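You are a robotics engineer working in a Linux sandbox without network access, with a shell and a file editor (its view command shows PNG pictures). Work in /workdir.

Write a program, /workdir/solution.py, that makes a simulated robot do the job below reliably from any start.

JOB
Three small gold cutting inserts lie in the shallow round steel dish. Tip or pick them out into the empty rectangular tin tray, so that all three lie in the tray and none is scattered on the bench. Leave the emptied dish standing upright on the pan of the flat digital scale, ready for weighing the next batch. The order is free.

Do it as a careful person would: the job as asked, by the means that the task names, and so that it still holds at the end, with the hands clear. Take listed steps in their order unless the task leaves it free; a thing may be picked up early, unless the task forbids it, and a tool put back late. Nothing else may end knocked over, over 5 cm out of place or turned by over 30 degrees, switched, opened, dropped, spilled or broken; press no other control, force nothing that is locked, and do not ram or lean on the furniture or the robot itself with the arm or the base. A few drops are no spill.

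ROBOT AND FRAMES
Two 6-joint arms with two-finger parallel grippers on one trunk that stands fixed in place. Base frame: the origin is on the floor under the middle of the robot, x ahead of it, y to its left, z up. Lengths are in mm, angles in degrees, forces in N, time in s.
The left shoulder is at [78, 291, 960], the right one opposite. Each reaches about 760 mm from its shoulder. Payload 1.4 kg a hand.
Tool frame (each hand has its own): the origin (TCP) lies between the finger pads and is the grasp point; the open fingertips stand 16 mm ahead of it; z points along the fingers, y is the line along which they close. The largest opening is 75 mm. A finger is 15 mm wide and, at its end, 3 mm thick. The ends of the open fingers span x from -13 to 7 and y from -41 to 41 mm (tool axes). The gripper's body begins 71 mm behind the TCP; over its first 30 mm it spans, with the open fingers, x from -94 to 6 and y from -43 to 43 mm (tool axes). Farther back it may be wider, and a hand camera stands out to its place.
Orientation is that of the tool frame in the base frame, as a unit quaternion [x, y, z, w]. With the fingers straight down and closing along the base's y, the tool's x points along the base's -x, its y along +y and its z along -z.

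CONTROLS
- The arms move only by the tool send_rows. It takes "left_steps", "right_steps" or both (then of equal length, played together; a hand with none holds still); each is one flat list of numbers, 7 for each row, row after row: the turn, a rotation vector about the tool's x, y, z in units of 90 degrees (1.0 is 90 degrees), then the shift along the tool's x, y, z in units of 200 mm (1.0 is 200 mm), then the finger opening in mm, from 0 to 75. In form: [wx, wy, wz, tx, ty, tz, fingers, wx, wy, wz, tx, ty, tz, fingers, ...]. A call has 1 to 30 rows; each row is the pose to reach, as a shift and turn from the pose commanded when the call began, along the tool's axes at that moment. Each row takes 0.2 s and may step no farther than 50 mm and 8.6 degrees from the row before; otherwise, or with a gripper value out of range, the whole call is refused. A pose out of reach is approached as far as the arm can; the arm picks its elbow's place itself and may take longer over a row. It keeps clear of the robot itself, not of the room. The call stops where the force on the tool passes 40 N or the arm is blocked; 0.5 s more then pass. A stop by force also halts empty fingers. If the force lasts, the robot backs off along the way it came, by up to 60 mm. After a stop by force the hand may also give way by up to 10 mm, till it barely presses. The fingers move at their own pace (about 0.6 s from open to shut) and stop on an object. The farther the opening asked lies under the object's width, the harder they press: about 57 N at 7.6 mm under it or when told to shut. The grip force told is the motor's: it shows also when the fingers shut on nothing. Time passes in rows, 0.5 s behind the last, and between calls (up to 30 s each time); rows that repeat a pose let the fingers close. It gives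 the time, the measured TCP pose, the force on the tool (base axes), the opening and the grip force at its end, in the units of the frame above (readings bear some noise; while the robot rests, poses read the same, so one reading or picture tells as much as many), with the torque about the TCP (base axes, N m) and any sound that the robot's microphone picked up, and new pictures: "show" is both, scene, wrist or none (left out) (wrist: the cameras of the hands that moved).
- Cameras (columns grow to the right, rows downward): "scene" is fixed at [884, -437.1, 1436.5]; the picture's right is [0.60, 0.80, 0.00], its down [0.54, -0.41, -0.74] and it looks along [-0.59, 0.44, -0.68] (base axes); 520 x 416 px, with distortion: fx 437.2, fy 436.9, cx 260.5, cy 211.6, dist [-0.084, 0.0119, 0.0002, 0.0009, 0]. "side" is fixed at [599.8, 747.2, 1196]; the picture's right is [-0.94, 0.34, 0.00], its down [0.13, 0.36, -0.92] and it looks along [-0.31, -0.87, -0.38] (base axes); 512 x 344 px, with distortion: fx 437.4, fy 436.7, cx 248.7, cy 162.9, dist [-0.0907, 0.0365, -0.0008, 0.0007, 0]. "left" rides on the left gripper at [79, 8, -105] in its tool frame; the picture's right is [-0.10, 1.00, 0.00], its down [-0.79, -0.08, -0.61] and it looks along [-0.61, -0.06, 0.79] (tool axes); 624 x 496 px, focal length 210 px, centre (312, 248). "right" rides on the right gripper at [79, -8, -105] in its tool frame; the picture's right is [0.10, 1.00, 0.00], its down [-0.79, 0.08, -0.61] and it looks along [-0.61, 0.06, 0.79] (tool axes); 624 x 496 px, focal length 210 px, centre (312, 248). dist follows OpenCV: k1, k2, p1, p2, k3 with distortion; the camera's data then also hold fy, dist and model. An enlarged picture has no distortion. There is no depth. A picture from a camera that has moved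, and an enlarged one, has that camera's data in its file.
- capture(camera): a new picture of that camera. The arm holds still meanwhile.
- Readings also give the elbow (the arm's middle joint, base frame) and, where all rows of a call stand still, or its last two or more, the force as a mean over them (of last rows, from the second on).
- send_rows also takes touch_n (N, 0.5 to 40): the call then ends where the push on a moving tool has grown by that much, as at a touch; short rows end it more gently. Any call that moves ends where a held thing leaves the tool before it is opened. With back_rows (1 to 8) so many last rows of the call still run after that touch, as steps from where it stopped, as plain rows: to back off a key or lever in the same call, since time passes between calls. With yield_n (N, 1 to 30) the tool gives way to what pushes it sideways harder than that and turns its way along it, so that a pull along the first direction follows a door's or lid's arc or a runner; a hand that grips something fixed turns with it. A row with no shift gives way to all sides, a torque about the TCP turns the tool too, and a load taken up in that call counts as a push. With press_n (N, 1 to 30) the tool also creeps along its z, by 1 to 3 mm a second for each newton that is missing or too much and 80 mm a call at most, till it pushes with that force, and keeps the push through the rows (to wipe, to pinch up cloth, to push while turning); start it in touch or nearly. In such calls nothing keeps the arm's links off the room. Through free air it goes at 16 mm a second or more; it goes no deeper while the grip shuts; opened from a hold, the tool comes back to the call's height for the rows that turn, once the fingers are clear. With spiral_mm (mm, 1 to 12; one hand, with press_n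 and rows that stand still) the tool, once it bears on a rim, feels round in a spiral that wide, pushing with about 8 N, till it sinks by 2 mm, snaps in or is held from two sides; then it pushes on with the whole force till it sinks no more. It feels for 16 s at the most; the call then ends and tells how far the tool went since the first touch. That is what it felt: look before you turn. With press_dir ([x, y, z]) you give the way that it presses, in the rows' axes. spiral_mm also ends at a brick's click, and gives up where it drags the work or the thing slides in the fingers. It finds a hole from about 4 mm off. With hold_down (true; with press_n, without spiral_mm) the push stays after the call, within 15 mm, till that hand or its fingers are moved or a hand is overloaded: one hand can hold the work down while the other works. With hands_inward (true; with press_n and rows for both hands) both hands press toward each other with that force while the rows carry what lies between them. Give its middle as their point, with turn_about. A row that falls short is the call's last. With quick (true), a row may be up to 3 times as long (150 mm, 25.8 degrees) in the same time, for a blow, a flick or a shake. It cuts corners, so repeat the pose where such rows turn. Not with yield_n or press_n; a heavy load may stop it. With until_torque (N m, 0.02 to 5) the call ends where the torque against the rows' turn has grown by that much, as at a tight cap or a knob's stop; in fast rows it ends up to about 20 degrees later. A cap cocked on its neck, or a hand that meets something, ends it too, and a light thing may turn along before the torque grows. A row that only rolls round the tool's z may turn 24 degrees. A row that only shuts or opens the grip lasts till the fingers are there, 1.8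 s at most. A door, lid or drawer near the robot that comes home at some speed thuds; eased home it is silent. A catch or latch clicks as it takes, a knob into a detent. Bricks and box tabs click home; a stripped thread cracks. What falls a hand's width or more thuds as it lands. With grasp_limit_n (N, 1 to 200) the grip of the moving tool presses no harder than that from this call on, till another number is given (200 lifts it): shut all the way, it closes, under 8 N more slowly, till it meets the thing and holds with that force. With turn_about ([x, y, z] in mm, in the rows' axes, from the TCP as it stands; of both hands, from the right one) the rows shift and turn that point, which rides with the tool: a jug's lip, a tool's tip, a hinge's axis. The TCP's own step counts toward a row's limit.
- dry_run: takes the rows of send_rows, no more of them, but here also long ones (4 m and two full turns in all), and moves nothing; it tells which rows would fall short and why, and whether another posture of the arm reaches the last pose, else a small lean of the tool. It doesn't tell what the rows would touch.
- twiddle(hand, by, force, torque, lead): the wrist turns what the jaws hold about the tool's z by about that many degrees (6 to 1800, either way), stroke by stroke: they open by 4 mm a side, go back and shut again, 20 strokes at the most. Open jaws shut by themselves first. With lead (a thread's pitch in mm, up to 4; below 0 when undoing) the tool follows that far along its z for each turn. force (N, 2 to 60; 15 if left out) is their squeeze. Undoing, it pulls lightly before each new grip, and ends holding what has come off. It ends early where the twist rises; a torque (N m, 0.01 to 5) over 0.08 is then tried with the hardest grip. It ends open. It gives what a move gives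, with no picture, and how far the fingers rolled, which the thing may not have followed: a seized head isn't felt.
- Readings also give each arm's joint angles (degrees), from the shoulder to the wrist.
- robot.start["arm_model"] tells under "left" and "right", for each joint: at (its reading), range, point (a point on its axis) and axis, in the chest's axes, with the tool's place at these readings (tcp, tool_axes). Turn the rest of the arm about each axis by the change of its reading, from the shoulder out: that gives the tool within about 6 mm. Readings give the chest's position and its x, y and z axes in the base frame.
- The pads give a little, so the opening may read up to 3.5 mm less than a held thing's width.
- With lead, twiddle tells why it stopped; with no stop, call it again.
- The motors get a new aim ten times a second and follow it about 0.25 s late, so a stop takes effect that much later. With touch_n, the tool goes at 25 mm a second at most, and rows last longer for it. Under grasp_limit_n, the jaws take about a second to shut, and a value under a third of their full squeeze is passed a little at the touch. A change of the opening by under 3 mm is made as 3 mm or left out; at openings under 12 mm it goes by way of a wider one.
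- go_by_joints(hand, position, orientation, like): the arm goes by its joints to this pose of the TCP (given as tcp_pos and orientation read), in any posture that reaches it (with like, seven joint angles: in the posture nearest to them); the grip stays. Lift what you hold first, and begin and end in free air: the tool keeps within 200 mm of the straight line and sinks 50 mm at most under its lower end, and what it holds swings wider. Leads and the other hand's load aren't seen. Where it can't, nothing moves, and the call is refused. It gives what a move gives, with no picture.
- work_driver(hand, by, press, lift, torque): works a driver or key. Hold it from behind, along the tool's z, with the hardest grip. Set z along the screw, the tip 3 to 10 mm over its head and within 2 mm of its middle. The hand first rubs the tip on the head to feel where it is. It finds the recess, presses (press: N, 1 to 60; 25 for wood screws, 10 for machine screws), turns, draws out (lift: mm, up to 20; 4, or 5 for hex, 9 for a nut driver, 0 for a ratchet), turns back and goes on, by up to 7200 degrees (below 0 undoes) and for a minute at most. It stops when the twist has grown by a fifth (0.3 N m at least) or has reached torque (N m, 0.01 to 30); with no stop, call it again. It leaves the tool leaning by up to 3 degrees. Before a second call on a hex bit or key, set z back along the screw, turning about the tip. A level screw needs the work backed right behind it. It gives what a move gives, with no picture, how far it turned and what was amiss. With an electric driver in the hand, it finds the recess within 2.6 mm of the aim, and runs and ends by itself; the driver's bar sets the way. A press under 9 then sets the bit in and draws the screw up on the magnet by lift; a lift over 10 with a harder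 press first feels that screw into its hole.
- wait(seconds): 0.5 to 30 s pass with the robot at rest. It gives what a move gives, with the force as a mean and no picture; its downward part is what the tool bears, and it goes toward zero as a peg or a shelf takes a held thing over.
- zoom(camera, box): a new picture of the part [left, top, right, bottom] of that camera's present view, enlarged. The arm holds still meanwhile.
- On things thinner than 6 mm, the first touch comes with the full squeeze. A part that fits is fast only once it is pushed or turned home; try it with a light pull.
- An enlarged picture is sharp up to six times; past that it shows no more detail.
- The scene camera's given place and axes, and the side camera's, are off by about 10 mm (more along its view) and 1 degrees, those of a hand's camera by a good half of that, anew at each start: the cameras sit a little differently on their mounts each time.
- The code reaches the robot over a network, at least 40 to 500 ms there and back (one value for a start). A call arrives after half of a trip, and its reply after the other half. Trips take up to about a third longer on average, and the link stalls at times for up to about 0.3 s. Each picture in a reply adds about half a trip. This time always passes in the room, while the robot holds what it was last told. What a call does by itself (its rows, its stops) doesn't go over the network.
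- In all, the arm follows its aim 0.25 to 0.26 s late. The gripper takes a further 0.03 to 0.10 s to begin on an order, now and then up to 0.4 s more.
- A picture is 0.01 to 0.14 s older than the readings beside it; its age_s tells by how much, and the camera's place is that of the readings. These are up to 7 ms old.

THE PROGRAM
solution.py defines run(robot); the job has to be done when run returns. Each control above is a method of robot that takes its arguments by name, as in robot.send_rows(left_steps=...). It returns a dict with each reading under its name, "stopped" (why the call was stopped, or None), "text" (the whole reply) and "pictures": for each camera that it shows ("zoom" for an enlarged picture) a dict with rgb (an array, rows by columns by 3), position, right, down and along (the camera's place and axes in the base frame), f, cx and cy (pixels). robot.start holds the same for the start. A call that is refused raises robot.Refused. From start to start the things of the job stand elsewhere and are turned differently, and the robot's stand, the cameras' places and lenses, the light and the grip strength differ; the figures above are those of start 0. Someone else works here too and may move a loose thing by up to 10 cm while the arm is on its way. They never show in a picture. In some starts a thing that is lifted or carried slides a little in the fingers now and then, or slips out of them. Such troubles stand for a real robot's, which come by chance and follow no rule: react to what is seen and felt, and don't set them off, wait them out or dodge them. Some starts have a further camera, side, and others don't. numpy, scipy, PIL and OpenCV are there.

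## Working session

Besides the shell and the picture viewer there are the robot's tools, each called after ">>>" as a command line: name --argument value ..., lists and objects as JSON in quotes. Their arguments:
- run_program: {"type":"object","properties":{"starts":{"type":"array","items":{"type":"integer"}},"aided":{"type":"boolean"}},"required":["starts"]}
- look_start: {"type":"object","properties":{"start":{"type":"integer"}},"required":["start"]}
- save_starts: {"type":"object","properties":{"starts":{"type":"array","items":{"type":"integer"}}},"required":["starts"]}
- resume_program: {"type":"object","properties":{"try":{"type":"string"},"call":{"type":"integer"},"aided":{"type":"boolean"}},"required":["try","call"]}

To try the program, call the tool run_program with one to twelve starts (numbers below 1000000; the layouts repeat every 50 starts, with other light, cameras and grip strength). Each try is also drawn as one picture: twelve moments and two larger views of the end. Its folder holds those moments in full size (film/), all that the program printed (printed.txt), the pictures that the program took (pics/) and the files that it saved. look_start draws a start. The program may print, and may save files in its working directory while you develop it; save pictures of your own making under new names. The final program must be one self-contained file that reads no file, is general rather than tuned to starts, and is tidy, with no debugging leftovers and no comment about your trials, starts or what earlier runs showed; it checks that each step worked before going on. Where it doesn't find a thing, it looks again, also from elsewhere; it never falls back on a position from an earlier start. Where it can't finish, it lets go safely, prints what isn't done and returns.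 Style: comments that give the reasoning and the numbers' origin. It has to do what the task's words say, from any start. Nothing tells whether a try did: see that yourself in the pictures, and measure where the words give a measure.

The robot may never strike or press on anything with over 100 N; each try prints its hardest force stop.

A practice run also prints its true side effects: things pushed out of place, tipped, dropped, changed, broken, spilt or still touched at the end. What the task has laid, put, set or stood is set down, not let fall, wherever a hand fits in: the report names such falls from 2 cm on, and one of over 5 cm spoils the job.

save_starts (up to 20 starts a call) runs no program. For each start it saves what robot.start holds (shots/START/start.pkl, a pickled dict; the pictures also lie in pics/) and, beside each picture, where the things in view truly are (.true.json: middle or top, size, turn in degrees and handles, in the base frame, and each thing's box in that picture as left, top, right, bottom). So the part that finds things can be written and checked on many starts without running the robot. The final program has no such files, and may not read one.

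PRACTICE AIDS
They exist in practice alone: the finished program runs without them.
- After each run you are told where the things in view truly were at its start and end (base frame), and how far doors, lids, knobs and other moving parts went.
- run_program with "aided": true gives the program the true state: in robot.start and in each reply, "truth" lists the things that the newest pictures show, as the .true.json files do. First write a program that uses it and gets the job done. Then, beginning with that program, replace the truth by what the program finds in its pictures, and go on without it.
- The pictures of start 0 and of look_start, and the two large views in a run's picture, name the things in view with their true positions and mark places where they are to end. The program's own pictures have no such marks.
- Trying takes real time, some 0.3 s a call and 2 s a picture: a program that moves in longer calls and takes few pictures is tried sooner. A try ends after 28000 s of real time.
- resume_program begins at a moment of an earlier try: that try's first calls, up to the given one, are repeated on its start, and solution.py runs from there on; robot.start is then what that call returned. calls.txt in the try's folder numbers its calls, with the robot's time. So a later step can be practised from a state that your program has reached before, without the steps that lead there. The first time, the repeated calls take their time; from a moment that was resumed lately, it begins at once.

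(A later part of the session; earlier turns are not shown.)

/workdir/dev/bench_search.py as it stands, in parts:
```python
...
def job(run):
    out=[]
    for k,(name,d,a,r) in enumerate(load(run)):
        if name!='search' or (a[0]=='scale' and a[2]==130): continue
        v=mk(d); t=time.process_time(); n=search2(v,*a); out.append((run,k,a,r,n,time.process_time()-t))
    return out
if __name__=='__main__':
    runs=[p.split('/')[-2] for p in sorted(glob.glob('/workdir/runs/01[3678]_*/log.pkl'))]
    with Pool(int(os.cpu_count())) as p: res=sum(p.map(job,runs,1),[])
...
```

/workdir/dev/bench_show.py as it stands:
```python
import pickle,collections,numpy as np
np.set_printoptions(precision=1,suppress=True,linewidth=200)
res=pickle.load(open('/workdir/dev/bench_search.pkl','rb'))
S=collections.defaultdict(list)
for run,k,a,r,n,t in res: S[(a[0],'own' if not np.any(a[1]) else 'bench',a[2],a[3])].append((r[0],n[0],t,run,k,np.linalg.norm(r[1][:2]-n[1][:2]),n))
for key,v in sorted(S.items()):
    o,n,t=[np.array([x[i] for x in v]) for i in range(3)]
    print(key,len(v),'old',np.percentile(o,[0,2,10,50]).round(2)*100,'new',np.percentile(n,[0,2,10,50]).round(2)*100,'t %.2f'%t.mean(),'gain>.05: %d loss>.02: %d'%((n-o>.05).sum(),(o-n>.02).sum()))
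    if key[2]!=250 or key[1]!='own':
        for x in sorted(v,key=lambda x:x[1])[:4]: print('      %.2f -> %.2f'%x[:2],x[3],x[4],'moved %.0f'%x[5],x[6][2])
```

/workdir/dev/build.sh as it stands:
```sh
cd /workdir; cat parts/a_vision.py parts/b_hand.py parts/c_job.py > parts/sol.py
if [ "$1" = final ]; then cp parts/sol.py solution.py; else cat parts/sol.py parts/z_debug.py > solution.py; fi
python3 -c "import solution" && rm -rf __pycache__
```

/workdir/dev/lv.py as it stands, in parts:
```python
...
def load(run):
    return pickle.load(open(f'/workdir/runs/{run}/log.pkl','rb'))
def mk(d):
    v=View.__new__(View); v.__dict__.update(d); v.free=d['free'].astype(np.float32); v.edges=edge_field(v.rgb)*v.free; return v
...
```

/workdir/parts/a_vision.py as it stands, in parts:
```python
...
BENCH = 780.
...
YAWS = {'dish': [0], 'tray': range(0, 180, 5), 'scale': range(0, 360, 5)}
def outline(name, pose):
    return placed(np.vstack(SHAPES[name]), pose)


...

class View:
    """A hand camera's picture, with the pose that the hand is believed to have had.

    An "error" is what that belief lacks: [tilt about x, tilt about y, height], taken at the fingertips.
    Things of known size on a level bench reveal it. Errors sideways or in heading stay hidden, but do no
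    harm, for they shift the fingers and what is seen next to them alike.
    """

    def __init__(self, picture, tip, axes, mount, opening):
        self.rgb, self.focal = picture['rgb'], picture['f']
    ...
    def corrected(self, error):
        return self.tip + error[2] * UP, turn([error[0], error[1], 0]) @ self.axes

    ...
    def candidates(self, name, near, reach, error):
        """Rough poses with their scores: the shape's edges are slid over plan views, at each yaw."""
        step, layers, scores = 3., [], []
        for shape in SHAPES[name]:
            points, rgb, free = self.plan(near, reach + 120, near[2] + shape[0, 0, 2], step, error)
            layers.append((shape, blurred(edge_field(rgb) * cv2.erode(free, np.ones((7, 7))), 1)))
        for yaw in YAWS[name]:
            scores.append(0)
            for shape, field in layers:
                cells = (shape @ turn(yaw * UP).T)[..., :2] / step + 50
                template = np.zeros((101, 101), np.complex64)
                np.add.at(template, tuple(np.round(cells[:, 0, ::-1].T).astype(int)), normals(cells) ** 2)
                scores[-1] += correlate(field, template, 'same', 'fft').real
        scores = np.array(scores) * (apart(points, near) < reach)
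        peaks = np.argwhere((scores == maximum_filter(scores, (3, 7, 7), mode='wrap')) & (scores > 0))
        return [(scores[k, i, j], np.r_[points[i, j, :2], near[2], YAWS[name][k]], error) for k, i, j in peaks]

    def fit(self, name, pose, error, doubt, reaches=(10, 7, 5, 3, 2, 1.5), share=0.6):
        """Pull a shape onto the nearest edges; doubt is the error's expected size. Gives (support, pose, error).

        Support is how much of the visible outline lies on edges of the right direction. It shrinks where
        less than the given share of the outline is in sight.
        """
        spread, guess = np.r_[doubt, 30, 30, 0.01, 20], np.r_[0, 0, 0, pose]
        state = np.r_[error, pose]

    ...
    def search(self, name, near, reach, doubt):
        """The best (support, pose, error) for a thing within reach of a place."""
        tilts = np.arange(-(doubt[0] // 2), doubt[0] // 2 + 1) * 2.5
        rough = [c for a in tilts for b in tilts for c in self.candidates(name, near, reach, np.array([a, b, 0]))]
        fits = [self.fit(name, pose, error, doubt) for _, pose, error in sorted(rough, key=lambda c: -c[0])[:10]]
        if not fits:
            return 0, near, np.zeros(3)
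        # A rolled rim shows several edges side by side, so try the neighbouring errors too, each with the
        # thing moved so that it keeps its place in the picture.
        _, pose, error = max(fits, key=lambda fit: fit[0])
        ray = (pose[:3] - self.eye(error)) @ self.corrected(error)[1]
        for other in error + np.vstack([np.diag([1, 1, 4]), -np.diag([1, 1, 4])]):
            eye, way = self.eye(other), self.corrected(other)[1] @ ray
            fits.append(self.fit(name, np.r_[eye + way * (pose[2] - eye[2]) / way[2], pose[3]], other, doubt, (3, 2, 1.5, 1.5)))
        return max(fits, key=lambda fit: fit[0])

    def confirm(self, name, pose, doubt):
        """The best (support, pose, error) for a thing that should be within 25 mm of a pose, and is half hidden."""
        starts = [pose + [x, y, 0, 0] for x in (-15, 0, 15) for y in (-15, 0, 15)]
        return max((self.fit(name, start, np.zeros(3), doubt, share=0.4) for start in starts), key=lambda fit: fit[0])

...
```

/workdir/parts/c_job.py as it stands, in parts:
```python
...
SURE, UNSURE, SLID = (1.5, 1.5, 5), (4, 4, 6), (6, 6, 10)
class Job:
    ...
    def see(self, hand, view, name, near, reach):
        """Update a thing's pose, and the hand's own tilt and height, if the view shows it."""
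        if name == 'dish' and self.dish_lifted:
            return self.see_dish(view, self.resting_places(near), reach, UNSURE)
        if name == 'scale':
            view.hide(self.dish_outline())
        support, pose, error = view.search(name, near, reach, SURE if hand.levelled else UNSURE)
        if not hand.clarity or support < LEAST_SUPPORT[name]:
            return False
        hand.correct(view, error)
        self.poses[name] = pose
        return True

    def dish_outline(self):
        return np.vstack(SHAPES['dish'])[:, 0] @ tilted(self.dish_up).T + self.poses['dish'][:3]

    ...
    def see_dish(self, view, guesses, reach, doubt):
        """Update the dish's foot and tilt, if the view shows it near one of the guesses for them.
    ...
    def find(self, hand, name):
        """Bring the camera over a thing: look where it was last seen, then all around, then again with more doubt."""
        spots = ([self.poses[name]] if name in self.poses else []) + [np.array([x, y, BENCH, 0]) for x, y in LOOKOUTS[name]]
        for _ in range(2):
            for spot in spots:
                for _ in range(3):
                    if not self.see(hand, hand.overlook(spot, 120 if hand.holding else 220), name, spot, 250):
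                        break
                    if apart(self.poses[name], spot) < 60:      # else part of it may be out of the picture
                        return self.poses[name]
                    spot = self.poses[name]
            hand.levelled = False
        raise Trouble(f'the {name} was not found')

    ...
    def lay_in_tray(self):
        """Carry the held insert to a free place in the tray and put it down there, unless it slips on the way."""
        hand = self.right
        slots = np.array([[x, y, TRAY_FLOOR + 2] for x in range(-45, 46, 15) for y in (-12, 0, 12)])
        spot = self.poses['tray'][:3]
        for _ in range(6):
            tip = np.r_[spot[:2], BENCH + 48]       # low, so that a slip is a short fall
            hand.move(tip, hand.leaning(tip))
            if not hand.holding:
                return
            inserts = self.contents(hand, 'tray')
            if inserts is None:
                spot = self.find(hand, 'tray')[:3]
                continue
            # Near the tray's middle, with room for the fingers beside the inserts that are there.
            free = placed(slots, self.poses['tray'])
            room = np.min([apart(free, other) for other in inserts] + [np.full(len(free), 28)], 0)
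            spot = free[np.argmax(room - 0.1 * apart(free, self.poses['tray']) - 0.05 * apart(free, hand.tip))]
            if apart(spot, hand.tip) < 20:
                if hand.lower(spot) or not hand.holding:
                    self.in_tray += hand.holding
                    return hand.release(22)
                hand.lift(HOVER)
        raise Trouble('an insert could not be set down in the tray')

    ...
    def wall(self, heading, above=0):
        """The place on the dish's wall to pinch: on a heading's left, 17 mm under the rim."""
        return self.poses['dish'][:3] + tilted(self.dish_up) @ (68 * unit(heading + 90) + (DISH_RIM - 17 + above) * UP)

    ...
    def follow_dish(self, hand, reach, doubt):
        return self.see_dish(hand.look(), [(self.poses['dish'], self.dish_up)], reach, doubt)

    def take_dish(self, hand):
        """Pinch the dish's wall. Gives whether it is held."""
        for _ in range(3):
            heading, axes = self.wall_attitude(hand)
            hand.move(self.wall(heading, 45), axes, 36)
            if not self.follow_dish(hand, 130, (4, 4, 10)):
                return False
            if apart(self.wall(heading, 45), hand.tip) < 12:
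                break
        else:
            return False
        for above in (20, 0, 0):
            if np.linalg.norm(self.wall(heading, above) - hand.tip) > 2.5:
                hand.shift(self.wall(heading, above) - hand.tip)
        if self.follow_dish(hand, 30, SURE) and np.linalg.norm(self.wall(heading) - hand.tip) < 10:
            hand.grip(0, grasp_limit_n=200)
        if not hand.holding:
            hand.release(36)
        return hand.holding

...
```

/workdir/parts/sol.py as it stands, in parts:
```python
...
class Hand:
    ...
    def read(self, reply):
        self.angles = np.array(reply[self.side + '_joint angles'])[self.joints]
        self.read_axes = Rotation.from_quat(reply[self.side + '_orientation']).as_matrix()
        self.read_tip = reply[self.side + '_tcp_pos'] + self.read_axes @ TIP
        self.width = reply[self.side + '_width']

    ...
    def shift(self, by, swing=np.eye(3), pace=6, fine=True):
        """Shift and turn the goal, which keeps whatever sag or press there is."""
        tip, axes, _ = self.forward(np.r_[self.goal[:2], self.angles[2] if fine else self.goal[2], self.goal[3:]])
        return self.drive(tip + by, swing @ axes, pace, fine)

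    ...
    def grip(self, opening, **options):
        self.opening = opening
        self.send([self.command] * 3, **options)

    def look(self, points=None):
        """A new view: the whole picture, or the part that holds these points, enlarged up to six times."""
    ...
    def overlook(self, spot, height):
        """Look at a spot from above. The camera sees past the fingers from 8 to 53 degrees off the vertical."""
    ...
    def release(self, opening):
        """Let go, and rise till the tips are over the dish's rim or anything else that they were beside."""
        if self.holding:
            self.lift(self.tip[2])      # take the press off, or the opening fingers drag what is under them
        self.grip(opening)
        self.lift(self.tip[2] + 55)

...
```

View /workdir/view/a.png

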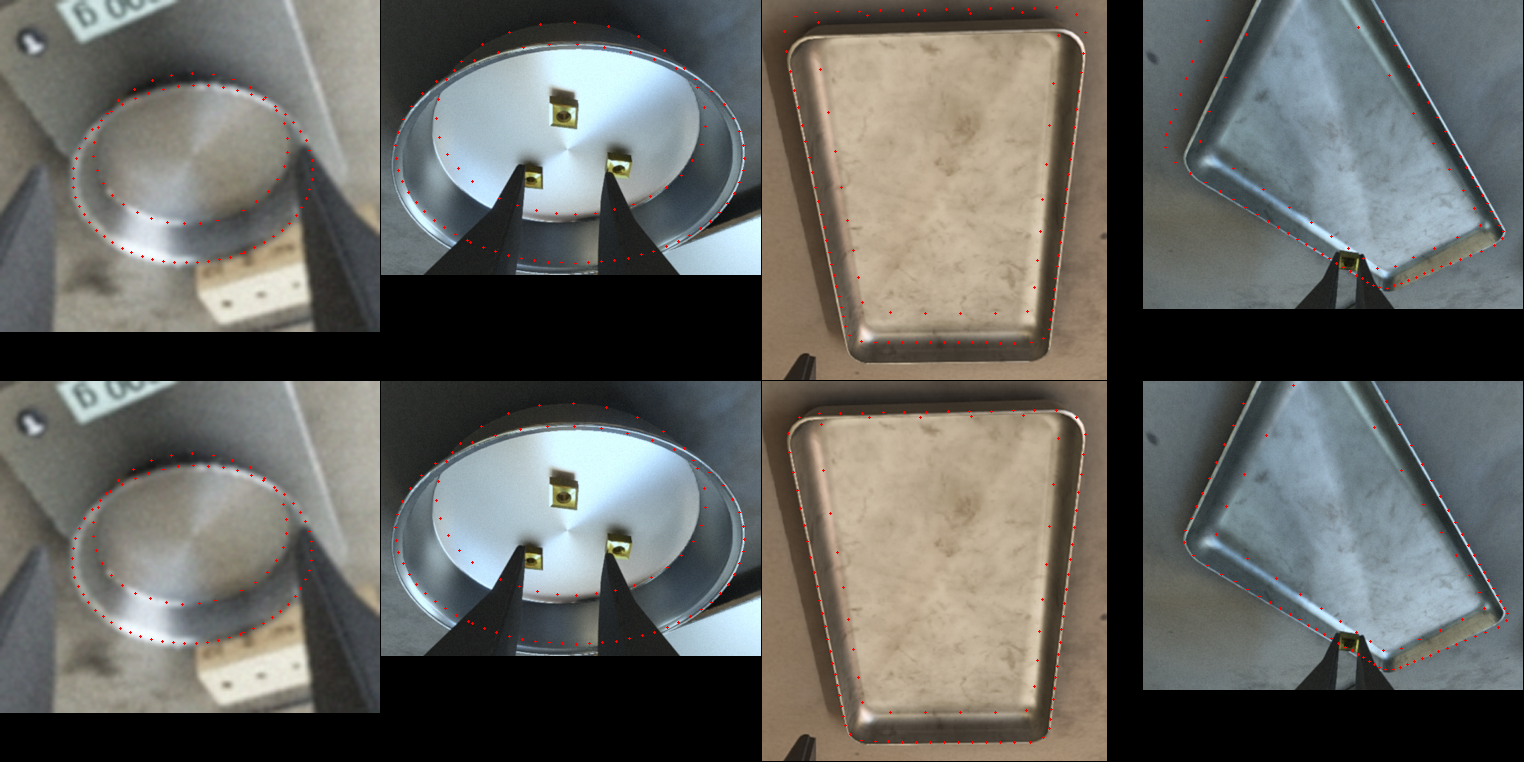

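```bash
cd /workdir && python3 - <<'EOF'
p='parts/a_vision.py'; s=open(p).read()
a=s.index("        peaks = np.argwhere((scores == maximum_filter(scores, (3, 7, 7)"); b=s.index("    def fit(self")
s=s[:a]+'''        peaks = np.argwhere((scores == maximum_filter(scores, (3, 7, 7), mode='wrap')) & (scores > 0))
        peaks = sorted(peaks, key=lambda peak: -scores[tuple(peak)])
        return [np.r_[points[i, j, :2], near[2], YAWS[name][k]] for k, i, j in peaks]

'''+s[b:]
s=s.replace('"""Rough poses with their scores: the shape\'s edges are slid over plan views, at each yaw."""','"""Rough poses, likeliest first: the shape\'s edges are slid over plan views, at each yaw."""')
a=s.index("        rough = [c for a in tilts"); b=s.index("    def confirm(self")
s=s[:a]+'''        fits = [self.fit(name, near, np.zeros(3), doubt)]
        for error in [np.array([a, b, 0]) for a in tilts for b in tilts]:
            poses = self.candidates(name, near, reach, error)[:10 // len(tilts)]
            fits += [self.fit(name, pose, error, doubt) for pose in poses]
        # A rolled rim shows several edges side by side, so try the neighbouring errors too, each with the
        # thing moved so that it keeps its place in the picture.
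        for step in (np.diag([2, 2, 8]), np.diag([1, 1, 4])):
            _, pose, error = best_of(fits)
            ray = (pose[:3] - self.eye(error)) @ self.corrected(error)[1]
            for other in error + np.vstack([step, -step]):
                eye, way = self.eye(other), self.corrected(other)[1] @ ray
                moved = np.r_[eye + way * (pose[2] - eye[2]) / way[2], pose[3]]
                fits.append(self.fit(name, moved, other, doubt, (3, 2, 1.5, 1.5)))
        return best_of(fits)

'''+s[b:]
s=s.replace("        return max((self.fit(name, start, np.zeros(3), doubt, share=0.4) for start in starts), key=lambda fit: fit[0])","        return best_of([self.fit(name, start, np.zeros(3), doubt, share=0.4) for start in starts])")
s=s.replace('''class View:
''','''def best_of(fits):
    return max(fits, key=lambda fit: fit[0])


class View:
''')
open(p,'w').write(s)

p='parts/c_job.py'; s=open(p).read()
s=s.replace("support, pose, error = view.search(name, near, reach, SURE if hand.levelled else UNSURE)","support, pose, error = view.search(name, np.r_[near[:2], BENCH, near[3]], reach, SURE if hand.levelled else UNSURE)")
s=s.replace('''                    if not self.see(hand, hand.overlook(spot, 120 if hand.holding else 220), name, spot, 250):
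                        break
''','''                    # Steel on steel may be too faint in the whole picture, and yet plain in an enlarged one.
                    if not (self.see(hand, hand.overlook(spot, 120 if hand.holding else 220), name, spot, 250)
                            or self.see(hand, hand.look(outline(name, spot)), name, spot, 60)):
                        break
''')
s=s.replace("return self.see_dish(hand.look(), [(self.poses['dish'], self.dish_up)], reach, doubt)","return self.see_dish(hand.look(self.dish_outline()), [(self.poses['dish'], self.dish_up)], reach, doubt)")
a=s.index("        for above in (20, 0, 0):"); b=s.index("        if not hand.holding:\n            hand.release(36)")
s=s[:a]+'''        # Stop just over the rim first. The jaws have 17 mm of room on either side of the wall.
        for above, slack in ((20, 0), (0, 4), (0, 6), (0, 10)):
            hand.shift(self.wall(heading, above) - hand.tip)
            if not self.follow_dish(hand, 30, SURE):
                break
            if np.linalg.norm(self.wall(heading) - hand.tip) < slack:
                hand.grip(0, grasp_limit_n=200)
                break
'''+s[b:]
open(p,'w').write(s)
EOF
sh dev/build.sh; sed -i 's/n=search2(v,\*a)/n=v.search(*a)/; s/01\[3678\]_/01[378]_/' dev/bench_search.py; time python3 dev/bench_search.py; python3 dev/bench_show.py
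```

```text
891
('dish', 'bench', 130, (1.5, 1.5, 5)) 130 old [72. 81. 83. 85.] new [72. 81. 83. 86.] t 0.18 gain>.05: 0 loss>.02: 0
      0.72 -> 0.72 018_start214 9 moved 0 [ 0.3  0.8 -2.6]
      0.80 -> 0.81 018_start14021 9 moved 0 [-0.7 -0.1 -2.4]
      0.81 -> 0.81 018_start14021 18 moved 1 [-0.2 -0.2  1.4]
      0.82 -> 0.81 018_start14021 29 moved 0 [-0.3 -0.2 -0.5]
('dish', 'bench', 250, (1.5, 1.5, 5)) 65 old [73. 76. 79. 83.] new [74. 77. 79. 83.] t 0.19 gain>.05: 0 loss>.02: 0
      0.73 -> 0.74 018_start17007 45 moved 2 [ 0.4  0.6 -2.2]
      0.76 -> 0.76 017_start10019 2 moved 5 [ 0.2 -0.3  1.3]
      0.78 -> 0.78 013_start726 34 moved 0 [-0.5  0.  -0.1]
      0.78 -> 0.78 013_start726 13 moved 3 [ 0.1 -0.2  0.9]
('dish', 'bench', 250, (4, 4, 6)) 43 old [59. 69. 73. 78.] new [59. 69. 74. 79.] t 1.09 gain>.05: 0 loss>.02: 0
      0.59 -> 0.59 017_start573 1 moved 0 [-1.1 -2.6  0.7]
      0.71 -> 0.71 018_start11025 40 moved 0 [ 1.  -2.9  3.7]
      0.72 -> 0.72 017_start11025 1 moved 0 [ 2.  -3.7  3.2]
      0.73 -> 0.74 013_start214 40 moved 1 [ 2.8  1.7 -1.7]
('dish', 'own', 30, (1.5, 1.5, 5)) 41 old [52. 58. 68. 75.] new [52. 59. 68. 76.] t 0.10 gain>.05: 2 loss>.02: 0
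      0.52 -> 0.52 018_start17007 133 moved 0 [0.  0.1 0.1]
      0.60 -> 0.60 018_start1003 56 moved 1 [-0.  -0.   0.1]
      0.63 -> 0.63 018_start214 63 moved 0 [ 0.  -0.   0.6]
      0.67 -> 0.67 018_start17007 107 moved 0 [-0.5 -0.7 -0.2]
('dish', 'own', 30, (6, 6, 10)) 155 old [46. 63. 70. 76.] new [61. 65. 71. 76.] t 0.82 gain>.05: 3 loss>.02: 0
      0.46 -> 0.61 018_start17007 88 moved 9 [-3.8  1.5 -3.4]
      0.63 -> 0.63 018_start17007 62 moved 1 [-4.8  1.3 -5.7]
      0.48 -> 0.64 018_start17007 50 moved 6 [-5.9  2.1 -7.5]
      0.52 -> 0.65 018_start17007 98 moved 6 [-5.1  3.2 -3.3]
('dish', 'own', 130, (4, 4, 10)) 34 old [67. 68. 71. 78.] new [67. 68. 71. 78.] t 0.83 gain>.05: 0 loss>.02: 0
      0.67 -> 0.67 018_start17007 60 moved 0 [0.4 2.  0.8]
      0.69 -> 0.69 018_start17007 86 moved 2 [-1.5  3.2 -1.3]
      0.70 -> 0.70 018_start17007 48 moved 0 [1.2 0.2 2.3]
      0.70 -> 0.70 018_start17007 42 moved 0 [ 1.2  1.9 -0.6]
('dish', 'own', 250, (4, 4, 6)) 186 old [29. 32. 58. 71.] new [32. 49. 59. 71.] t 1.12 gain>.05: 13 loss>.02: 0
('scale', 'bench', 250, (1.5, 1.5, 5)) 56 old [73. 75. 77. 83.] new [73. 75. 77. 83.] t 0.52 gain>.05: 0 loss>.02: 0
      0.73 -> 0.73 018_start17007 41 moved 0 [ 0.2  0.5 -0.9]
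      0.75 -> 0.75 018_start17007 105 moved 1 [-0.2 -0.1  0.9]
      0.75 -> 0.75 018_start17007 59 moved 0 [ 0.2  0.  -0.4]
      0.75 -> 0.75 018_start17007 47 moved 1 [-0.5 -0.2  2. ]
('tray', 'bench', 130, (1.5, 1.5, 5)) 131 old [62. 71. 79. 82.] new [71. 76. 81. 83.] t 0.31 gain>.05: 7 loss>.02: 0
      0.68 -> 0.71 018_start1003 6 moved 7 [ 0.1 -2.1  0.2]
      0.71 -> 0.71 018_start214 13 moved 2 [0.  0.1 2.8]
      0.72 -> 0.73 018_start214 22 moved 1 [-0.3 -0.3  2. ]
      0.78 -> 0.78 018_start1003 29 moved 0 [ 0.1 -0.2  0.2]
('tray', 'bench', 250, (1.5, 1.5, 5)) 50 old [72. 72. 77. 84.] new [72. 73. 79. 84.] t 0.40 gain>.05: 4 loss>.02: 0
      0.72 -> 0.72 013_start163 4 moved 0 [-0.5 -0.7  1.8]
      0.72 -> 0.73 013_start573 5 moved 1 [-0.   0.1 -0.1]
      0.74 -> 0.74 013_start420 5 moved 0 [-0.4 -0.7  1.3]
      0.78 -> 0.78 018_start14021 5 moved 0 [ 0.2 -0.5  1.8]
real	4m41.158s
user	9m11.570s
sys	0m1.566s
```

```bash
cd /workdir && python3 - <<'EOF'
p='parts/a_vision.py'; s=open(p).read()
s=s.replace("fits = [self.fit(name, near, np.zeros(3), doubt)]","fits = [self.fit(name, near, np.zeros(3), doubt, (5, 3, 2, 1.5, 1.5))]")
open(p,'w').write(s)
EOF
sh dev/build.sh; cat > dev/one.py <<'EOF'
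import sys; sys.path.insert(0,'/workdir/dev')
from lv import *
np.set_printoptions(precision=1,suppress=True,linewidth=200)
for arg in sys.argv[1:]:
    run,ks=arg.split(':'); L=load(run)
    for k in ks.split(','):
        name,d,a,r=L[int(k)]; n=mk(d).search(*a); print(run,k,'%.2f -> %.2f'%(r[0],n[0]),n[1],n[2])
EOF
python3 dev/one.py 018_start1003:6 018_start214:13,22 018_start17007:50,88,98,62 013_start420:7 013_start163:4 013_start573:5; sed -n 1,25p dev/mock.py
```

```text
018_start1003 6 0.68 -> 0.71 [ 454.2 -351.7  780.    -0.4] [ 0.1 -2.1  0.2]
018_start214 13 0.71 -> 0.71 [ 466.5 -217.8  780.    60. ] [0.  0.1 2.8]
018_start214 22 0.72 -> 0.73 [ 464.5 -214.2  780.    60. ] [-0.3 -0.3  2.1]
018_start17007 50 0.48 -> 0.64 [-3.6 -4.8  0.   2. ] [-5.9  2.1 -7.5]
018_start17007 88 0.46 -> 0.61 [-2.3 -3.8  0.   7.1] [-3.8  1.5 -3.4]
018_start17007 98 0.52 -> 0.65 [-1.3 -3.2  0.   0.6] [-5.1  3.2 -3.3]
018_start17007 62 0.63 -> 0.63 [-2.9 -0.4  0.   3.2] [-4.8  1.3 -5.7]
013_start420 7 0.62 -> 0.83 [ 557.1 -283.4  780.    33.4] [ 0.8  0.8 -2.3]
013_start163 4 0.72 -> 0.72 [ 557.9 -269.7  780.    27.4] [-0.5 -0.7  1.8]
013_start573 5 0.72 -> 0.73 [ 544.9 -269.9  780.    92.2] [-0.   0.1 -0.1]
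import sys,os; sys.path[:0]=['/workdir/dev','/workdir']
import numpy as np, cv2, importlib
import solution as S
from solution import turn,turn_of,unit,apart,placed,outside,ring,TIP,UP,Rotation
from truth import load,get
class Refused(Exception): pass
class Mock:
    Refused=Refused
    def __init__(s,n,event=None):
        s.start,T=load(n); s.event=event; s.calls=0; s.fired=set()
        g=lambda k:get(T,k)[0]
        d=g('steel parts dish')['centre']; s.dish=np.array([d[0],d[1],780.]); s.dR=np.eye(3)
        t=g('tin tray'); s.tray=np.array([*t['centre'][:2],780.,t['yaw']]); s.scale=np.array([d[0]-30,d[1]+200,780.,0])
        s.ins=[np.r_[s.dish+[x,y,14],45.] for x,y in((-15,22),(-15,-22),(24,0))]
        s.H={k:S.Hand(s,k) for k in('left','right')}; s.st={k:dict(q=h.angles,tip=h.forward(h.angles)[0],R=h.forward(h.angles)[1],w=75.,held=None) for k,h in s.H.items()}
        for k,a in s.st.items(): a['ctip'],a['cR']=a['tip'],a['R']
        s.skew=turn([2,-3,1]); s.rise=-5
    def true(s,a): return a['tip']+s.rise*UP,a['R']@s.skew
    def floor(s,p):
        if apart(p,s.dish)<62: return s.dish[2]+14
        if apart(p,s.dish)<75: return s.dish[2]+15
        if outside(p,s.tray,(180,105))<0: return 784
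        if outside(p,s.scale,(220,170))<0: return 798
        return 780
    def release(s,a):
```

```bash
cd /workdir && sed -i 's/fits = \[self.fit(name, near, np.zeros(3), doubt, (5, 3, 2, 1.5, 1.5))\]/fits = [self.fit(name, near, np.zeros(3), doubt)]/' parts/a_vision.py && sh dev/build.sh && (cd /tmp && for sc in 0 0,slipD,100; do timeout 280 python3 /workdir/dev/mock.py $sc 2>&1 | tail -4; done); cat dev/faults.py >> solution.py
```

```text
== 0
calls 140 cpu 25 picks 3 takes 1 stops 0

tray [True, True, True] dish-pan [-0.7  1.4  0. ] ['dish grip 68.46386477474317 25.125760592083907', 'dish falls 0 tilt [-0.7 -0.4]']
== 0,slipD,100
calls 160 cpu 39 picks 3 takes 2 stops 1

tray [True, True, True] dish-pan [-1.4  2.2  0. ] ['dish grip 68.45456192469025 25.14947297970616', 'EVENT slipD', 'dish falls 37 tilt [-0.8 -0.9]', 'dish grip 67.76138254648197 25.21796139907451', 'dish falls 0 tilt [-0.5 -0.1]']
```

>>> run_program --starts '[17007,214,573,803,911,128,337,466]' --aided true

```text
start 17007: the program ran to its end; ended at 276 s after 165 calls; force stops 0; side effects: none; picture: runs/019_start17007/film.png
truly, at the start (base frame, mm): carbide turning insert middle [415.0, 2.0, 796.0], turned -90.0 degrees; tin tray top [429.0, -286.0, 783.0], turned -142.0 degrees; carbide turning insert middle [415.0, -42.0, 796.0], turned -90.0 degrees; carbide turning insert middle [454.0, -20.0, 796.0], turned -90.0 degrees; steel parts dish middle [430.0, -20.0, 801.0], turned -90.0 degrees; parts scale pan top [418.0, 180.0, 798.0], turned -90.0 degrees; parts scale tare button middle [314.0, 125.0, 799.0], slid to -0.0 (shut 0.0, open 2.0); parts scale middle [400.0, 180.0, 789.0], turned -90.0 degrees; tin tray middle [429.0, -286.0, 789.0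], turned -142.0 degrees; 5 mm twist drill bit middle [575.0, 230.0, 833.0], turned -145.0 degrees; drill stand middle [575.0, 200.0, 800.0], turned -90.0 degrees; 4 mm twist drill bit middle [575.0, 260.0, 827.0], turned 90.0 degrees
truly, at the end (base frame, mm): carbide turning insert middle [403.0, -306.0, 786.0], turned -141.0 degrees; tin tray top [429.0, -286.0, 783.0], turned -142.0 degrees; carbide turning insert middle [431.0, -287.0, 786.0], turned -138.0 degrees; carbide turning insert middle [452.0, -267.0, 786.0], turned -135.0 degrees; steel parts dish middle [421.0, 176.0, 819.0], turned -68.0 degrees; parts scale pan top [418.0, 180.0, 798.0], turned -90.0 degrees; tin tray middle [429.0, -286.0, 789.0], turned -142.0 degrees; parts scale middle [400.0, 180.0, 789.0], turned -90.0 degrees; parts scale tare button middle [314.0, 125.0, 799.0], slid to -0.0 (shut 0.0, open 2.0); flat steel bar middle [535.0, 400.0, 782.0], turned -85.0 degrees; 4 mm twist drill bit middle [575.0, 260.0, 827.0], turned 90.0 degrees; 5 mm twist drill bit middle [575.0, 230.0, 833.0], turned -145.0 degrees; drill stand middle [575.0, 200.0, 800.0], turned -90.0 degrees; cut-off axle rod middle [505.0, -600.0, 786.0], turned -87.0 degrees; cut-off bolt middle [549.0, -598.0, 785.0], turned -70.0 degrees; centre punch middle [650.0, -230.0, 785.0], turned -22.0 degrees
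truly, parts that move: parts scale tare button slides from 0 (shut) to 2 (open) mm: -0 at the start, -0 to -0 on the way, -0 at the end; caliper slider slides from 0 (shut) to 140 (open) mm: 0 at the start, 0 to 0 on the way, 0 at the end
calls 165 cpu 57 picks 3 takes 2 stops 0

start 214: the program ran to its end; ended at 218 s after 149 calls; force stops 0; side effects: none; picture: runs/019_start214/film.png
truly, at the start (base frame, mm): carbide turning insert middle [415.0, 52.0, 796.0], turned -90.0 degrees; tin tray top [467.0, -207.0, 783.0], turned -119.0 degrees; carbide turning insert middle [415.0, 8.0, 796.0], turned -90.0 degrees; carbide turning insert middle [454.0, 30.0, 796.0], turned -90.0 degrees; steel parts dish middle [430.0, 30.0, 801.0], turned -90.0 degrees; parts scale pan top [418.0, 230.0, 798.0], turned -90.0 degrees; parts scale tare button middle [314.0, 175.0, 799.0], slid to -0.0 (shut 0.0, open 2.0); parts scale middle [400.0, 230.0, 789.0], turned -90.0 degrees; tin tray middle [467.0, -207.0, 789.0], turned -119.0 degrees; 5 mm twist drill bit middle [575.0, 280.0, 833.0], turned -145.0 degrees; drill stand middle [575.0, 250.0, 800.0], turned -90.0 degrees; 4 mm twist drill bit middle [575.0, 310.0, 827.0], turned 90.0 degrees; flat steel bar middle [535.0, 450.0, 782.0], turned -85.0 degrees; digital caliper middle [670.0, 245.0, 784.0], turned -90.0 degrees
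truly, at the end (base frame, mm): carbide turning insert middle [484.0, -179.0, 786.0], turned -123.0 degrees; tin tray top [467.0, -207.0, 783.0], turned -119.0 degrees; carbide turning insert middle [467.0, -209.0, 786.0], turned -126.0 degrees; carbide turning insert middle [449.0, -235.0, 786.0], turned -129.0 degrees; steel parts dish middle [421.0, 227.0, 819.0], turned -67.0 degrees; parts scale pan top [418.0, 230.0, 798.0], turned -90.0 degrees; parts scale middle [400.0, 230.0, 789.0], turned -90.0 degrees; parts scale tare button middle [314.0, 175.0, 799.0], slid to -0.0 (shut 0.0, open 2.0); tin tray middle [467.0, -207.0, 789.0], turned -119.0 degrees; 4 mm twist drill bit middle [575.0, 310.0, 827.0], turned 90.0 degrees; 5 mm twist drill bit middle [575.0, 280.0, 833.0], turned -145.0 degrees; flat steel bar middle [535.0, 450.0, 782.0], turned -85.0 degrees; drill stand middle [575.0, 250.0, 800.0], turned -90.0 degrees; cut-off axle rod middle [505.0, -550.0, 786.0], turned -87.0 degrees; cut-off bolt middle [549.0, -548.0, 785.0], turned -70.0 degrees; caliper slider middle [679.0, 312.0, 787.0], slid to 0.0 (shut 0.0, open 140.0)
truly, parts that move: parts scale tare button slides from 0 (shut) to 2 (open) mm: -0 at the start, -0 to -0 on the way, -0 at the end; caliper slider slides from 0 (shut) to 140 (open) mm: 0 at the start, 0 to 0 on the way, 0 at the end
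calls 149 cpu 26 picks 3 takes 1 stops 0

start 573: the program ran to its end; ended at 324 s after 178 calls; force stops 0; side effects: none; picture: runs/019_start573/film.png
truly, at the start (base frame, mm): carbide turning insert middle [515.0, -48.0, 796.0], turned -90.0 degrees; tin tray top [554.0, -277.0, 783.0], turned -90.0 degrees; carbide turning insert middle [515.0, -92.0, 796.0], turned -90.0 degrees; carbide turning insert middle [554.0, -70.0, 796.0], turned -90.0 degrees; steel parts dish middle [530.0, -70.0, 801.0], turned -90.0 degrees; parts scale pan top [518.0, 130.0, 798.0], turned -90.0 degrees; parts scale tare button middle [414.0, 75.0, 799.0], slid to -0.0 (shut 0.0, open 2.0); parts scale middle [500.0, 130.0, 789.0], turned -90.0 degrees; tin tray middle [554.0, -277.0, 789.0], turned -90.0 degrees; 5 mm twist drill bit middle [675.0, 180.0, 833.0], turned -145.0 degrees; 4 mm twist drill bit middle [675.0, 210.0, 827.0], turned 90.0 degrees; drill stand middle [675.0, 150.0, 800.0], turned -90.0 degrees; flat steel bar middle [635.0, 350.0, 782.0], turned -85.0 degrees
truly, at the end (base frame, mm): carbide turning insert middle [551.0, -247.0, 786.0], turned -136.0 degrees; tin tray top [554.0, -277.0, 783.0], turned -90.0 degrees; carbide turning insert middle [555.0, -279.0, 786.0], turned -139.0 degrees; carbide turning insert middle [553.0, -309.0, 786.0], turned -143.0 degrees; steel parts dish middle [526.0, 126.0, 819.0], turned -83.0 degrees; parts scale pan top [518.0, 131.0, 798.0], turned -90.0 degrees; tin tray middle [554.0, -277.0, 789.0], turned -90.0 degrees; parts scale tare button middle [414.0, 76.0, 799.0], slid to -0.0 (shut 0.0, open 2.0); parts scale middle [500.0, 131.0, 789.0], turned -90.0 degrees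; flat steel bar middle [635.0, 350.0, 782.0], turned -85.0 degrees; vice jaw middle [335.0, 750.0, 850.0], slid to 0.0 (shut 0.0, open 80.0); 4 mm twist drill bit middle [675.0, 210.0, 827.0], turned 90.0 degrees; vice screw bar middle [260.0, 750.0, 826.0], turned to 0.0 degrees (shut 0.0, open 200.0); 5 mm twist drill bit middle [675.0, 180.0, 833.0], turned -145.0 degrees
truly, parts that move: parts scale tare button slides from 0 (shut) to 2 (open) mm: -0 at the start, -0 to -0 on the way, -0 at the end; vice jaw slides from 0 (shut) to 80 (open) mm: 0 at the start, 0 to 0 on the way, 0 at the end; vice screw bar turns from 0 (shut) to 200 (open) degrees: 0 at the start, 0 to 0 on the way, 0 at the end; caliper slider slides from 0 (shut) to 140 (open) mm: 0 at the start, 0 to 0 on the way, 0 at the end; left tool rest slides from 0 (shut) to 14 (open) mm: 0 at the start, 0 to 0 on the way, 0 at the end; left eye shield turns from 0 (shut) to 95 (open) degrees: -0 at the start, -0 to -0 on the way, -0 at the end
calls 178 cpu 45 picks 3 takes 3 stops 1

start 803: the program ran to its end; ended at 239 s after 156 calls; force stops 0; side effects: none; picture: runs/019_start803/film.png
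truly, at the start (base frame, mm): carbide turning insert middle [415.0, 2.0, 796.0], turned -90.0 degrees; tin tray top [446.0, -345.0, 783.0], turned -179.0 degrees; carbide turning insert middle [415.0, -42.0, 796.0], turned -90.0 degrees; carbide turning insert middle [454.0, -20.0, 796.0], turned -90.0 degrees; steel parts dish middle [430.0, -20.0, 801.0], turned -90.0 degrees; parts scale pan top [418.0, 180.0, 798.0], turned -90.0 degrees; parts scale tare button middle [314.0, 125.0, 799.0], slid to -0.0 (shut 0.0, open 2.0); parts scale middle [400.0, 180.0, 789.0], turned -90.0 degrees; tin tray middle [446.0, -345.0, 789.0], turned -179.0 degrees; 5 mm twist drill bit middle [575.0, 230.0, 833.0], turned -145.0 degrees; drill stand middle [575.0, 200.0, 800.0], turned -90.0 degrees; 4 mm twist drill bit middle [575.0, 260.0, 827.0], turned 90.0 degrees; centre punch middle [650.0, -230.0, 785.0], turned -22.0 degrees
truly, at the end (base frame, mm): carbide turning insert middle [416.0, -335.0, 786.0], turned -145.0 degrees; tin tray top [446.0, -346.0, 783.0], turned -179.0 degrees; carbide turning insert middle [442.0, -348.0, 786.0], turned -147.0 degrees; carbide turning insert middle [473.0, -344.0, 786.0], turned -144.0 degrees; steel parts dish middle [423.0, 174.0, 819.0], turned -61.0 degrees; parts scale pan top [418.0, 180.0, 798.0], turned -90.0 degrees; tin tray middle [446.0, -346.0, 789.0], turned -179.0 degrees; parts scale middle [400.0, 180.0, 789.0], turned -90.0 degrees; parts scale tare button middle [314.0, 125.0, 799.0], slid to -0.0 (shut 0.0, open 2.0); flat steel bar middle [535.0, 400.0, 782.0], turned -85.0 degrees; 4 mm twist drill bit middle [575.0, 260.0, 827.0], turned 90.0 degrees; 5 mm twist drill bit middle [575.0, 230.0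, 833.0], turned -145.0 degrees; drill stand middle [575.0, 200.0, 800.0], turned -90.0 degrees; cut-off axle rod middle [505.0, -600.0, 786.0], turned -87.0 degrees; cut-off bolt middle [549.0, -598.0, 785.0], turned -70.0 degrees; centre punch middle [650.0, -230.0, 785.0], turned -22.0 degrees
truly, parts that move: parts scale tare button slides from 0 (shut) to 2 (open) mm: -0 at the start, -0 to -0 on the way, -0 at the end; caliper slider slides from 0 (shut) to 140 (open) mm: 0 at the start, 0 to 0 on the way, 0 at the end
calls 156 cpu 36 picks 3 takes 2 stops 1

start 911: the program ran to its end; ended at 234 s after 155 calls; force stops 0; side effects: none; picture: runs/019_start911/film.png
truly, at the start (base frame, mm): carbide turning insert middle [415.0, 2.0, 796.0], turned -90.0 degrees; tin tray top [434.0, -208.0, 783.0], turned 13.0 degrees; carbide turning insert middle [415.0, -42.0, 796.0], turned -90.0 degrees; carbide turning insert middle [454.0, -20.0, 796.0], turned -90.0 degrees; steel parts dish middle [430.0, -20.0, 801.0], turned -90.0 degrees; parts scale pan top [418.0, 180.0, 798.0], turned -90.0 degrees; parts scale tare button middle [314.0, 125.0, 799.0], slid to -0.0 (shut 0.0, open 2.0); parts scale middle [400.0, 180.0, 789.0], turned -90.0 degrees; tin tray middle [434.0, -208.0, 789.0], turned 13.0 degrees; 5 mm twist drill bit middle [575.0, 230.0, 833.0], turned -145.0 degrees; drill stand middle [575.0, 200.0, 800.0], turned -90.0 degrees; 4 mm twist drill bit middle [575.0, 260.0, 827.0], turned 90.0 degrees; centre punch middle [650.0, -230.0, 785.0], turned -22.0 degrees; flat steel bar middle [535.0, 400.0, 782.0], turned -85.0 degrees; digital caliper middle [670.0, 195.0, 784.0], turned -90.0 degrees; caliper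 slider middle [679.0, 262.0, 787.0], slid to 0.0 (shut 0.0, open 140.0)
truly, at the end (base frame, mm): carbide turning insert middle [406.0, -217.0, 786.0], turned -126.0 degrees; tin tray top [434.0, -208.0, 783.0], turned 13.0 degrees; carbide turning insert middle [432.0, -210.0, 786.0], turned -126.0 degrees; carbide turning insert middle [464.0, -216.0, 786.0], turned -129.0 degrees; steel parts dish middle [424.0, 175.0, 819.0], turned -64.0 degrees; parts scale pan top [418.0, 180.0, 798.0], turned -90.0 degrees; parts scale middle [400.0, 180.0, 789.0], turned -90.0 degrees; tin tray middle [434.0, -208.0, 789.0], turned 13.0 degrees; parts scale tare button middle [314.0, 125.0, 799.0], slid to -0.0 (shut 0.0, open 2.0); flat steel bar middle [535.0, 400.0, 782.0], turned -85.0 degrees; 4 mm twist drill bit middle [575.0, 260.0, 827.0], turned 90.0 degrees; 5 mm twist drill bit middle [575.0, 230.0, 833.0], turned -145.0 degrees; drill stand middle [575.0, 200.0, 800.0], turned -90.0 degrees; cut-off axle rod middle [505.0, -600.0, 786.0], turned -87.0 degrees; cut-off bolt middle [549.0, -598.0, 785.0], turned -70.0 degrees; centre punch middle [650.0, -230.0, 785.0], turned -22.0 degrees
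truly, parts that move: parts scale tare button slides from 0 (shut) to 2 (open) mm: -0 at the start, -0 to -0 on the way, -0 at the end; caliper slider slides from 0 (shut) to 140 (open) mm: 0 at the start, 0 to 0 on the way, 0 at the end
calls 155 cpu 25 picks 3 takes 1 stops 0

start 128: the program ran to its end; ended at 236 s after 141 calls; force stops 0; side effects: none; picture: runs/019_start128/film.png
truly, at the start (base frame, mm): carbide turning insert middle [415.0, 2.0, 796.0], turned -90.0 degrees; tin tray top [404.0, -319.0, 783.0], turned -83.0 degrees; carbide turning insert middle [415.0, -42.0, 796.0], turned -90.0 degrees; carbide turning insert middle [454.0, -20.0, 796.0], turned -90.0 degrees; steel parts dish middle [430.0, -20.0, 801.0], turned -90.0 degrees; parts scale pan top [418.0, 180.0, 798.0], turned -90.0 degrees; parts scale tare button middle [314.0, 125.0, 799.0], slid to -0.0 (shut 0.0, open 2.0); parts scale middle [400.0, 180.0, 789.0], turned -90.0 degrees; tin tray middle [404.0, -319.0, 789.0], turned -83.0 degrees; 5 mm twist drill bit middle [575.0, 230.0, 833.0], turned -145.0 degrees; drill stand middle [575.0, 200.0, 800.0], turned -90.0 degrees; 4 mm twist drill bit middle [575.0, 260.0, 827.0], turned 90.0 degrees; centre punch middle [650.0, -230.0, 785.0], turned -22.0 degrees
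truly, at the end (base frame, mm): carbide turning insert middle [403.0, -289.0, 786.0], turned -141.0 degrees; tin tray top [404.0, -319.0, 783.0], turned -83.0 degrees; carbide turning insert middle [404.0, -321.0, 786.0], turned -145.0 degrees; carbide turning insert middle [404.0, -351.0, 786.0], turned -150.0 degrees; steel parts dish middle [423.0, 177.0, 819.0], turned -63.0 degrees; parts scale pan top [418.0, 180.0, 798.0], turned -90.0 degrees; tin tray middle [404.0, -319.0, 789.0], turned -83.0 degrees; parts scale middle [400.0, 180.0, 789.0], turned -90.0 degrees; parts scale tare button middle [314.0, 125.0, 799.0], slid to -0.0 (shut 0.0, open 2.0); flat steel bar middle [535.0, 400.0, 782.0], turned -85.0 degrees; 4 mm twist drill bit middle [575.0, 260.0, 827.0], turned 90.0 degrees; 5 mm twist drill bit middle [575.0, 230.0, 833.0], turned -145.0 degrees; drill stand middle [575.0, 200.0, 800.0], turned -90.0 degrees; cut-off axle rod middle [505.0, -600.0, 786.0], turned -87.0 degrees; cut-off bolt middle [549.0, -598.0, 785.0], turned -70.0 degrees; centre punch middle [650.0, -230.0, 785.0], turned -22.0 degrees
truly, parts that move: parts scale tare button slides from 0 (shut) to 2 (open) mm: -0 at the start, -0 to -0 on the way, -0 at the end; caliper slider slides from 0 (shut) to 140 (open) mm: 0 at the start, 0 to 0 on the way, 0 at the end
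calls 141 cpu 25 picks 3 takes 1 stops 0

start 337: the program ran to its end; ended at 231 s after 158 calls; force stops 0; side effects: none; picture: runs/019_start337/film.png
truly, at the start (base frame, mm): carbide turning insert middle [465.0, 52.0, 796.0], turned -90.0 degrees; tin tray top [567.0, -240.0, 783.0], turned 92.0 degrees; carbide turning insert middle [465.0, 8.0, 796.0], turned -90.0 degrees; carbide turning insert middle [504.0, 30.0, 796.0], turned -90.0 degrees; steel parts dish middle [480.0, 30.0, 801.0], turned -90.0 degrees; parts scale pan top [468.0, 230.0, 798.0], turned -90.0 degrees; parts scale tare button middle [364.0, 175.0, 799.0], slid to -0.0 (shut 0.0, open 2.0); parts scale middle [450.0, 230.0, 789.0], turned -90.0 degrees; tin tray middle [567.0, -240.0, 789.0], turned 92.0 degrees; 5 mm twist drill bit middle [625.0, 280.0, 833.0], turned -145.0 degrees; drill stand middle [625.0, 250.0, 800.0], turned -90.0 degrees; 4 mm twist drill bit middle [625.0, 310.0, 827.0], turned 90.0 degrees; centre punch middle [700.0, -181.0, 785.0], turned -22.0 degrees
truly, at the end (base frame, mm): carbide turning insert middle [574.0, -211.0, 786.0], turned -127.0 degrees; tin tray top [567.0, -242.0, 783.0], turned 92.0 degrees; carbide turning insert middle [571.0, -243.0, 786.0], turned -130.0 degrees; carbide turning insert middle [579.0, -272.0, 786.0], turned -134.0 degrees; steel parts dish middle [471.0, 226.0, 819.0], turned -72.0 degrees; parts scale pan top [468.0, 230.0, 798.0], turned -90.0 degrees; parts scale tare button middle [364.0, 175.0, 799.0], slid to -0.0 (shut 0.0, open 2.0); parts scale middle [450.0, 230.0, 789.0], turned -90.0 degrees; tin tray middle [567.0, -242.0, 789.0], turned 92.0 degrees; 4 mm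 twist drill bit middle [625.0, 310.0, 827.0], turned 90.0 degrees; flat steel bar middle [585.0, 450.0, 782.0], turned -85.0 degrees; 5 mm twist drill bit middle [625.0, 280.0, 833.0], turned -145.0 degrees; cut-off axle rod middle [555.0, -550.0, 786.0], turned -87.0 degrees; drill stand middle [625.0, 250.0, 800.0], turned -90.0 degrees; cut-off bolt middle [599.0, -548.0, 785.0], turned -70.0 degrees
truly, parts that move: parts scale tare button slides from 0 (shut) to 2 (open) mm: -0 at the start, -0 to -0 on the way, -0 at the end; caliper slider slides from 0 (shut) to 140 (open) mm: 0 at the start, 0 to 0 on the way, 0 at the end; left tool rest slides from 0 (shut) to 14 (open) mm: 0 at the start, 0 to 0 on the way, 0 at the end; left eye shield turns from 0 (shut) to 95 (open) degrees: -0 at the start, -0 to -0 on the way, -0 at the end; left tool rest knob turns from 0 (shut) to 90 (open) degrees: 0 at the start, 0 to 0 on the way, 0 at the end
calls 158 cpu 26 picks 3 takes 1 stops 0

start 466: the program ran to its end; ended at 244 s after 149 calls; force stops 0; side effects: none; picture: runs/019_start466/film.png
truly, at the start (base frame, mm): carbide turning insert middle [415.0, 2.0, 796.0], turned -90.0 degrees; tin tray top [352.0, -228.0, 783.0], turned -155.0 degrees; carbide turning insert middle [415.0, -42.0, 796.0], turned -90.0 degrees; carbide turning insert middle [454.0, -20.0, 796.0], turned -90.0 degrees; steel parts dish middle [430.0, -20.0, 801.0], turned -90.0 degrees; parts scale pan top [418.0, 180.0, 798.0], turned -90.0 degrees; parts scale tare button middle [314.0, 125.0, 799.0], slid to -0.0 (shut 0.0, open 2.0); parts scale middle [400.0, 180.0, 789.0], turned -90.0 degrees; tin tray middle [352.0, -228.0, 789.0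], turned -155.0 degrees; 5 mm twist drill bit middle [575.0, 230.0, 833.0], turned -145.0 degrees; drill stand middle [575.0, 200.0, 800.0], turned -90.0 degrees; 4 mm twist drill bit middle [575.0, 260.0, 827.0], turned 90.0 degrees; centre punch middle [650.0, -230.0, 785.0], turned -22.0 degrees; flat steel bar middle [535.0, 400.0, 782.0], turned -85.0 degrees; digital caliper middle [670.0, 195.0, 784.0], turned -90.0 degrees; caliper slider middle [679.0, 262.0, 787.0], slid to 0.0 (shut 0.0, open 140.0)
truly, at the end (base frame, mm): carbide turning insert middle [324.0, -243.0, 786.0], turned -124.0 degrees; tin tray top [352.0, -228.0, 783.0], turned -155.0 degrees; carbide turning insert middle [353.0, -229.0, 786.0], turned -124.0 degrees; carbide turning insert middle [381.0, -214.0, 786.0], turned -119.0 degrees; steel parts dish middle [424.0, 176.0, 819.0], turned -66.0 degrees; parts scale pan top [418.0, 180.0, 798.0], turned -90.0 degrees; tin tray middle [352.0, -228.0, 789.0], turned -155.0 degrees; parts scale middle [400.0, 180.0, 789.0], turned -90.0 degrees; parts scale tare button middle [314.0, 125.0, 799.0], slid to -0.0 (shut 0.0, open 2.0); flat steel bar middle [535.0, 400.0, 782.0], turned -85.0 degrees; 4 mm twist drill bit middle [575.0, 260.0, 827.0], turned 90.0 degrees; 5 mm twist drill bit middle [575.0, 230.0, 833.0], turned -145.0 degrees; drill stand middle [575.0, 200.0, 800.0], turned -90.0 degrees; cut-off axle rod middle [505.0, -600.0, 786.0], turned -87.0 degrees; cut-off bolt middle [549.0, -598.0, 785.0], turned -70.0 degrees; centre punch middle [650.0, -230.0, 785.0], turned -22.0 degrees
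truly, parts that move: parts scale tare button slides from 0 (shut) to 2 (open) mm: -0 at the start, -0 to -0 on the way, -0 at the end; caliper slider slides from 0 (shut) to 140 (open) mm: 0 at the start, 0 to 0 on the way, 0 at the end
calls 149 cpu 25 picks 3 takes 1 stops 0
```

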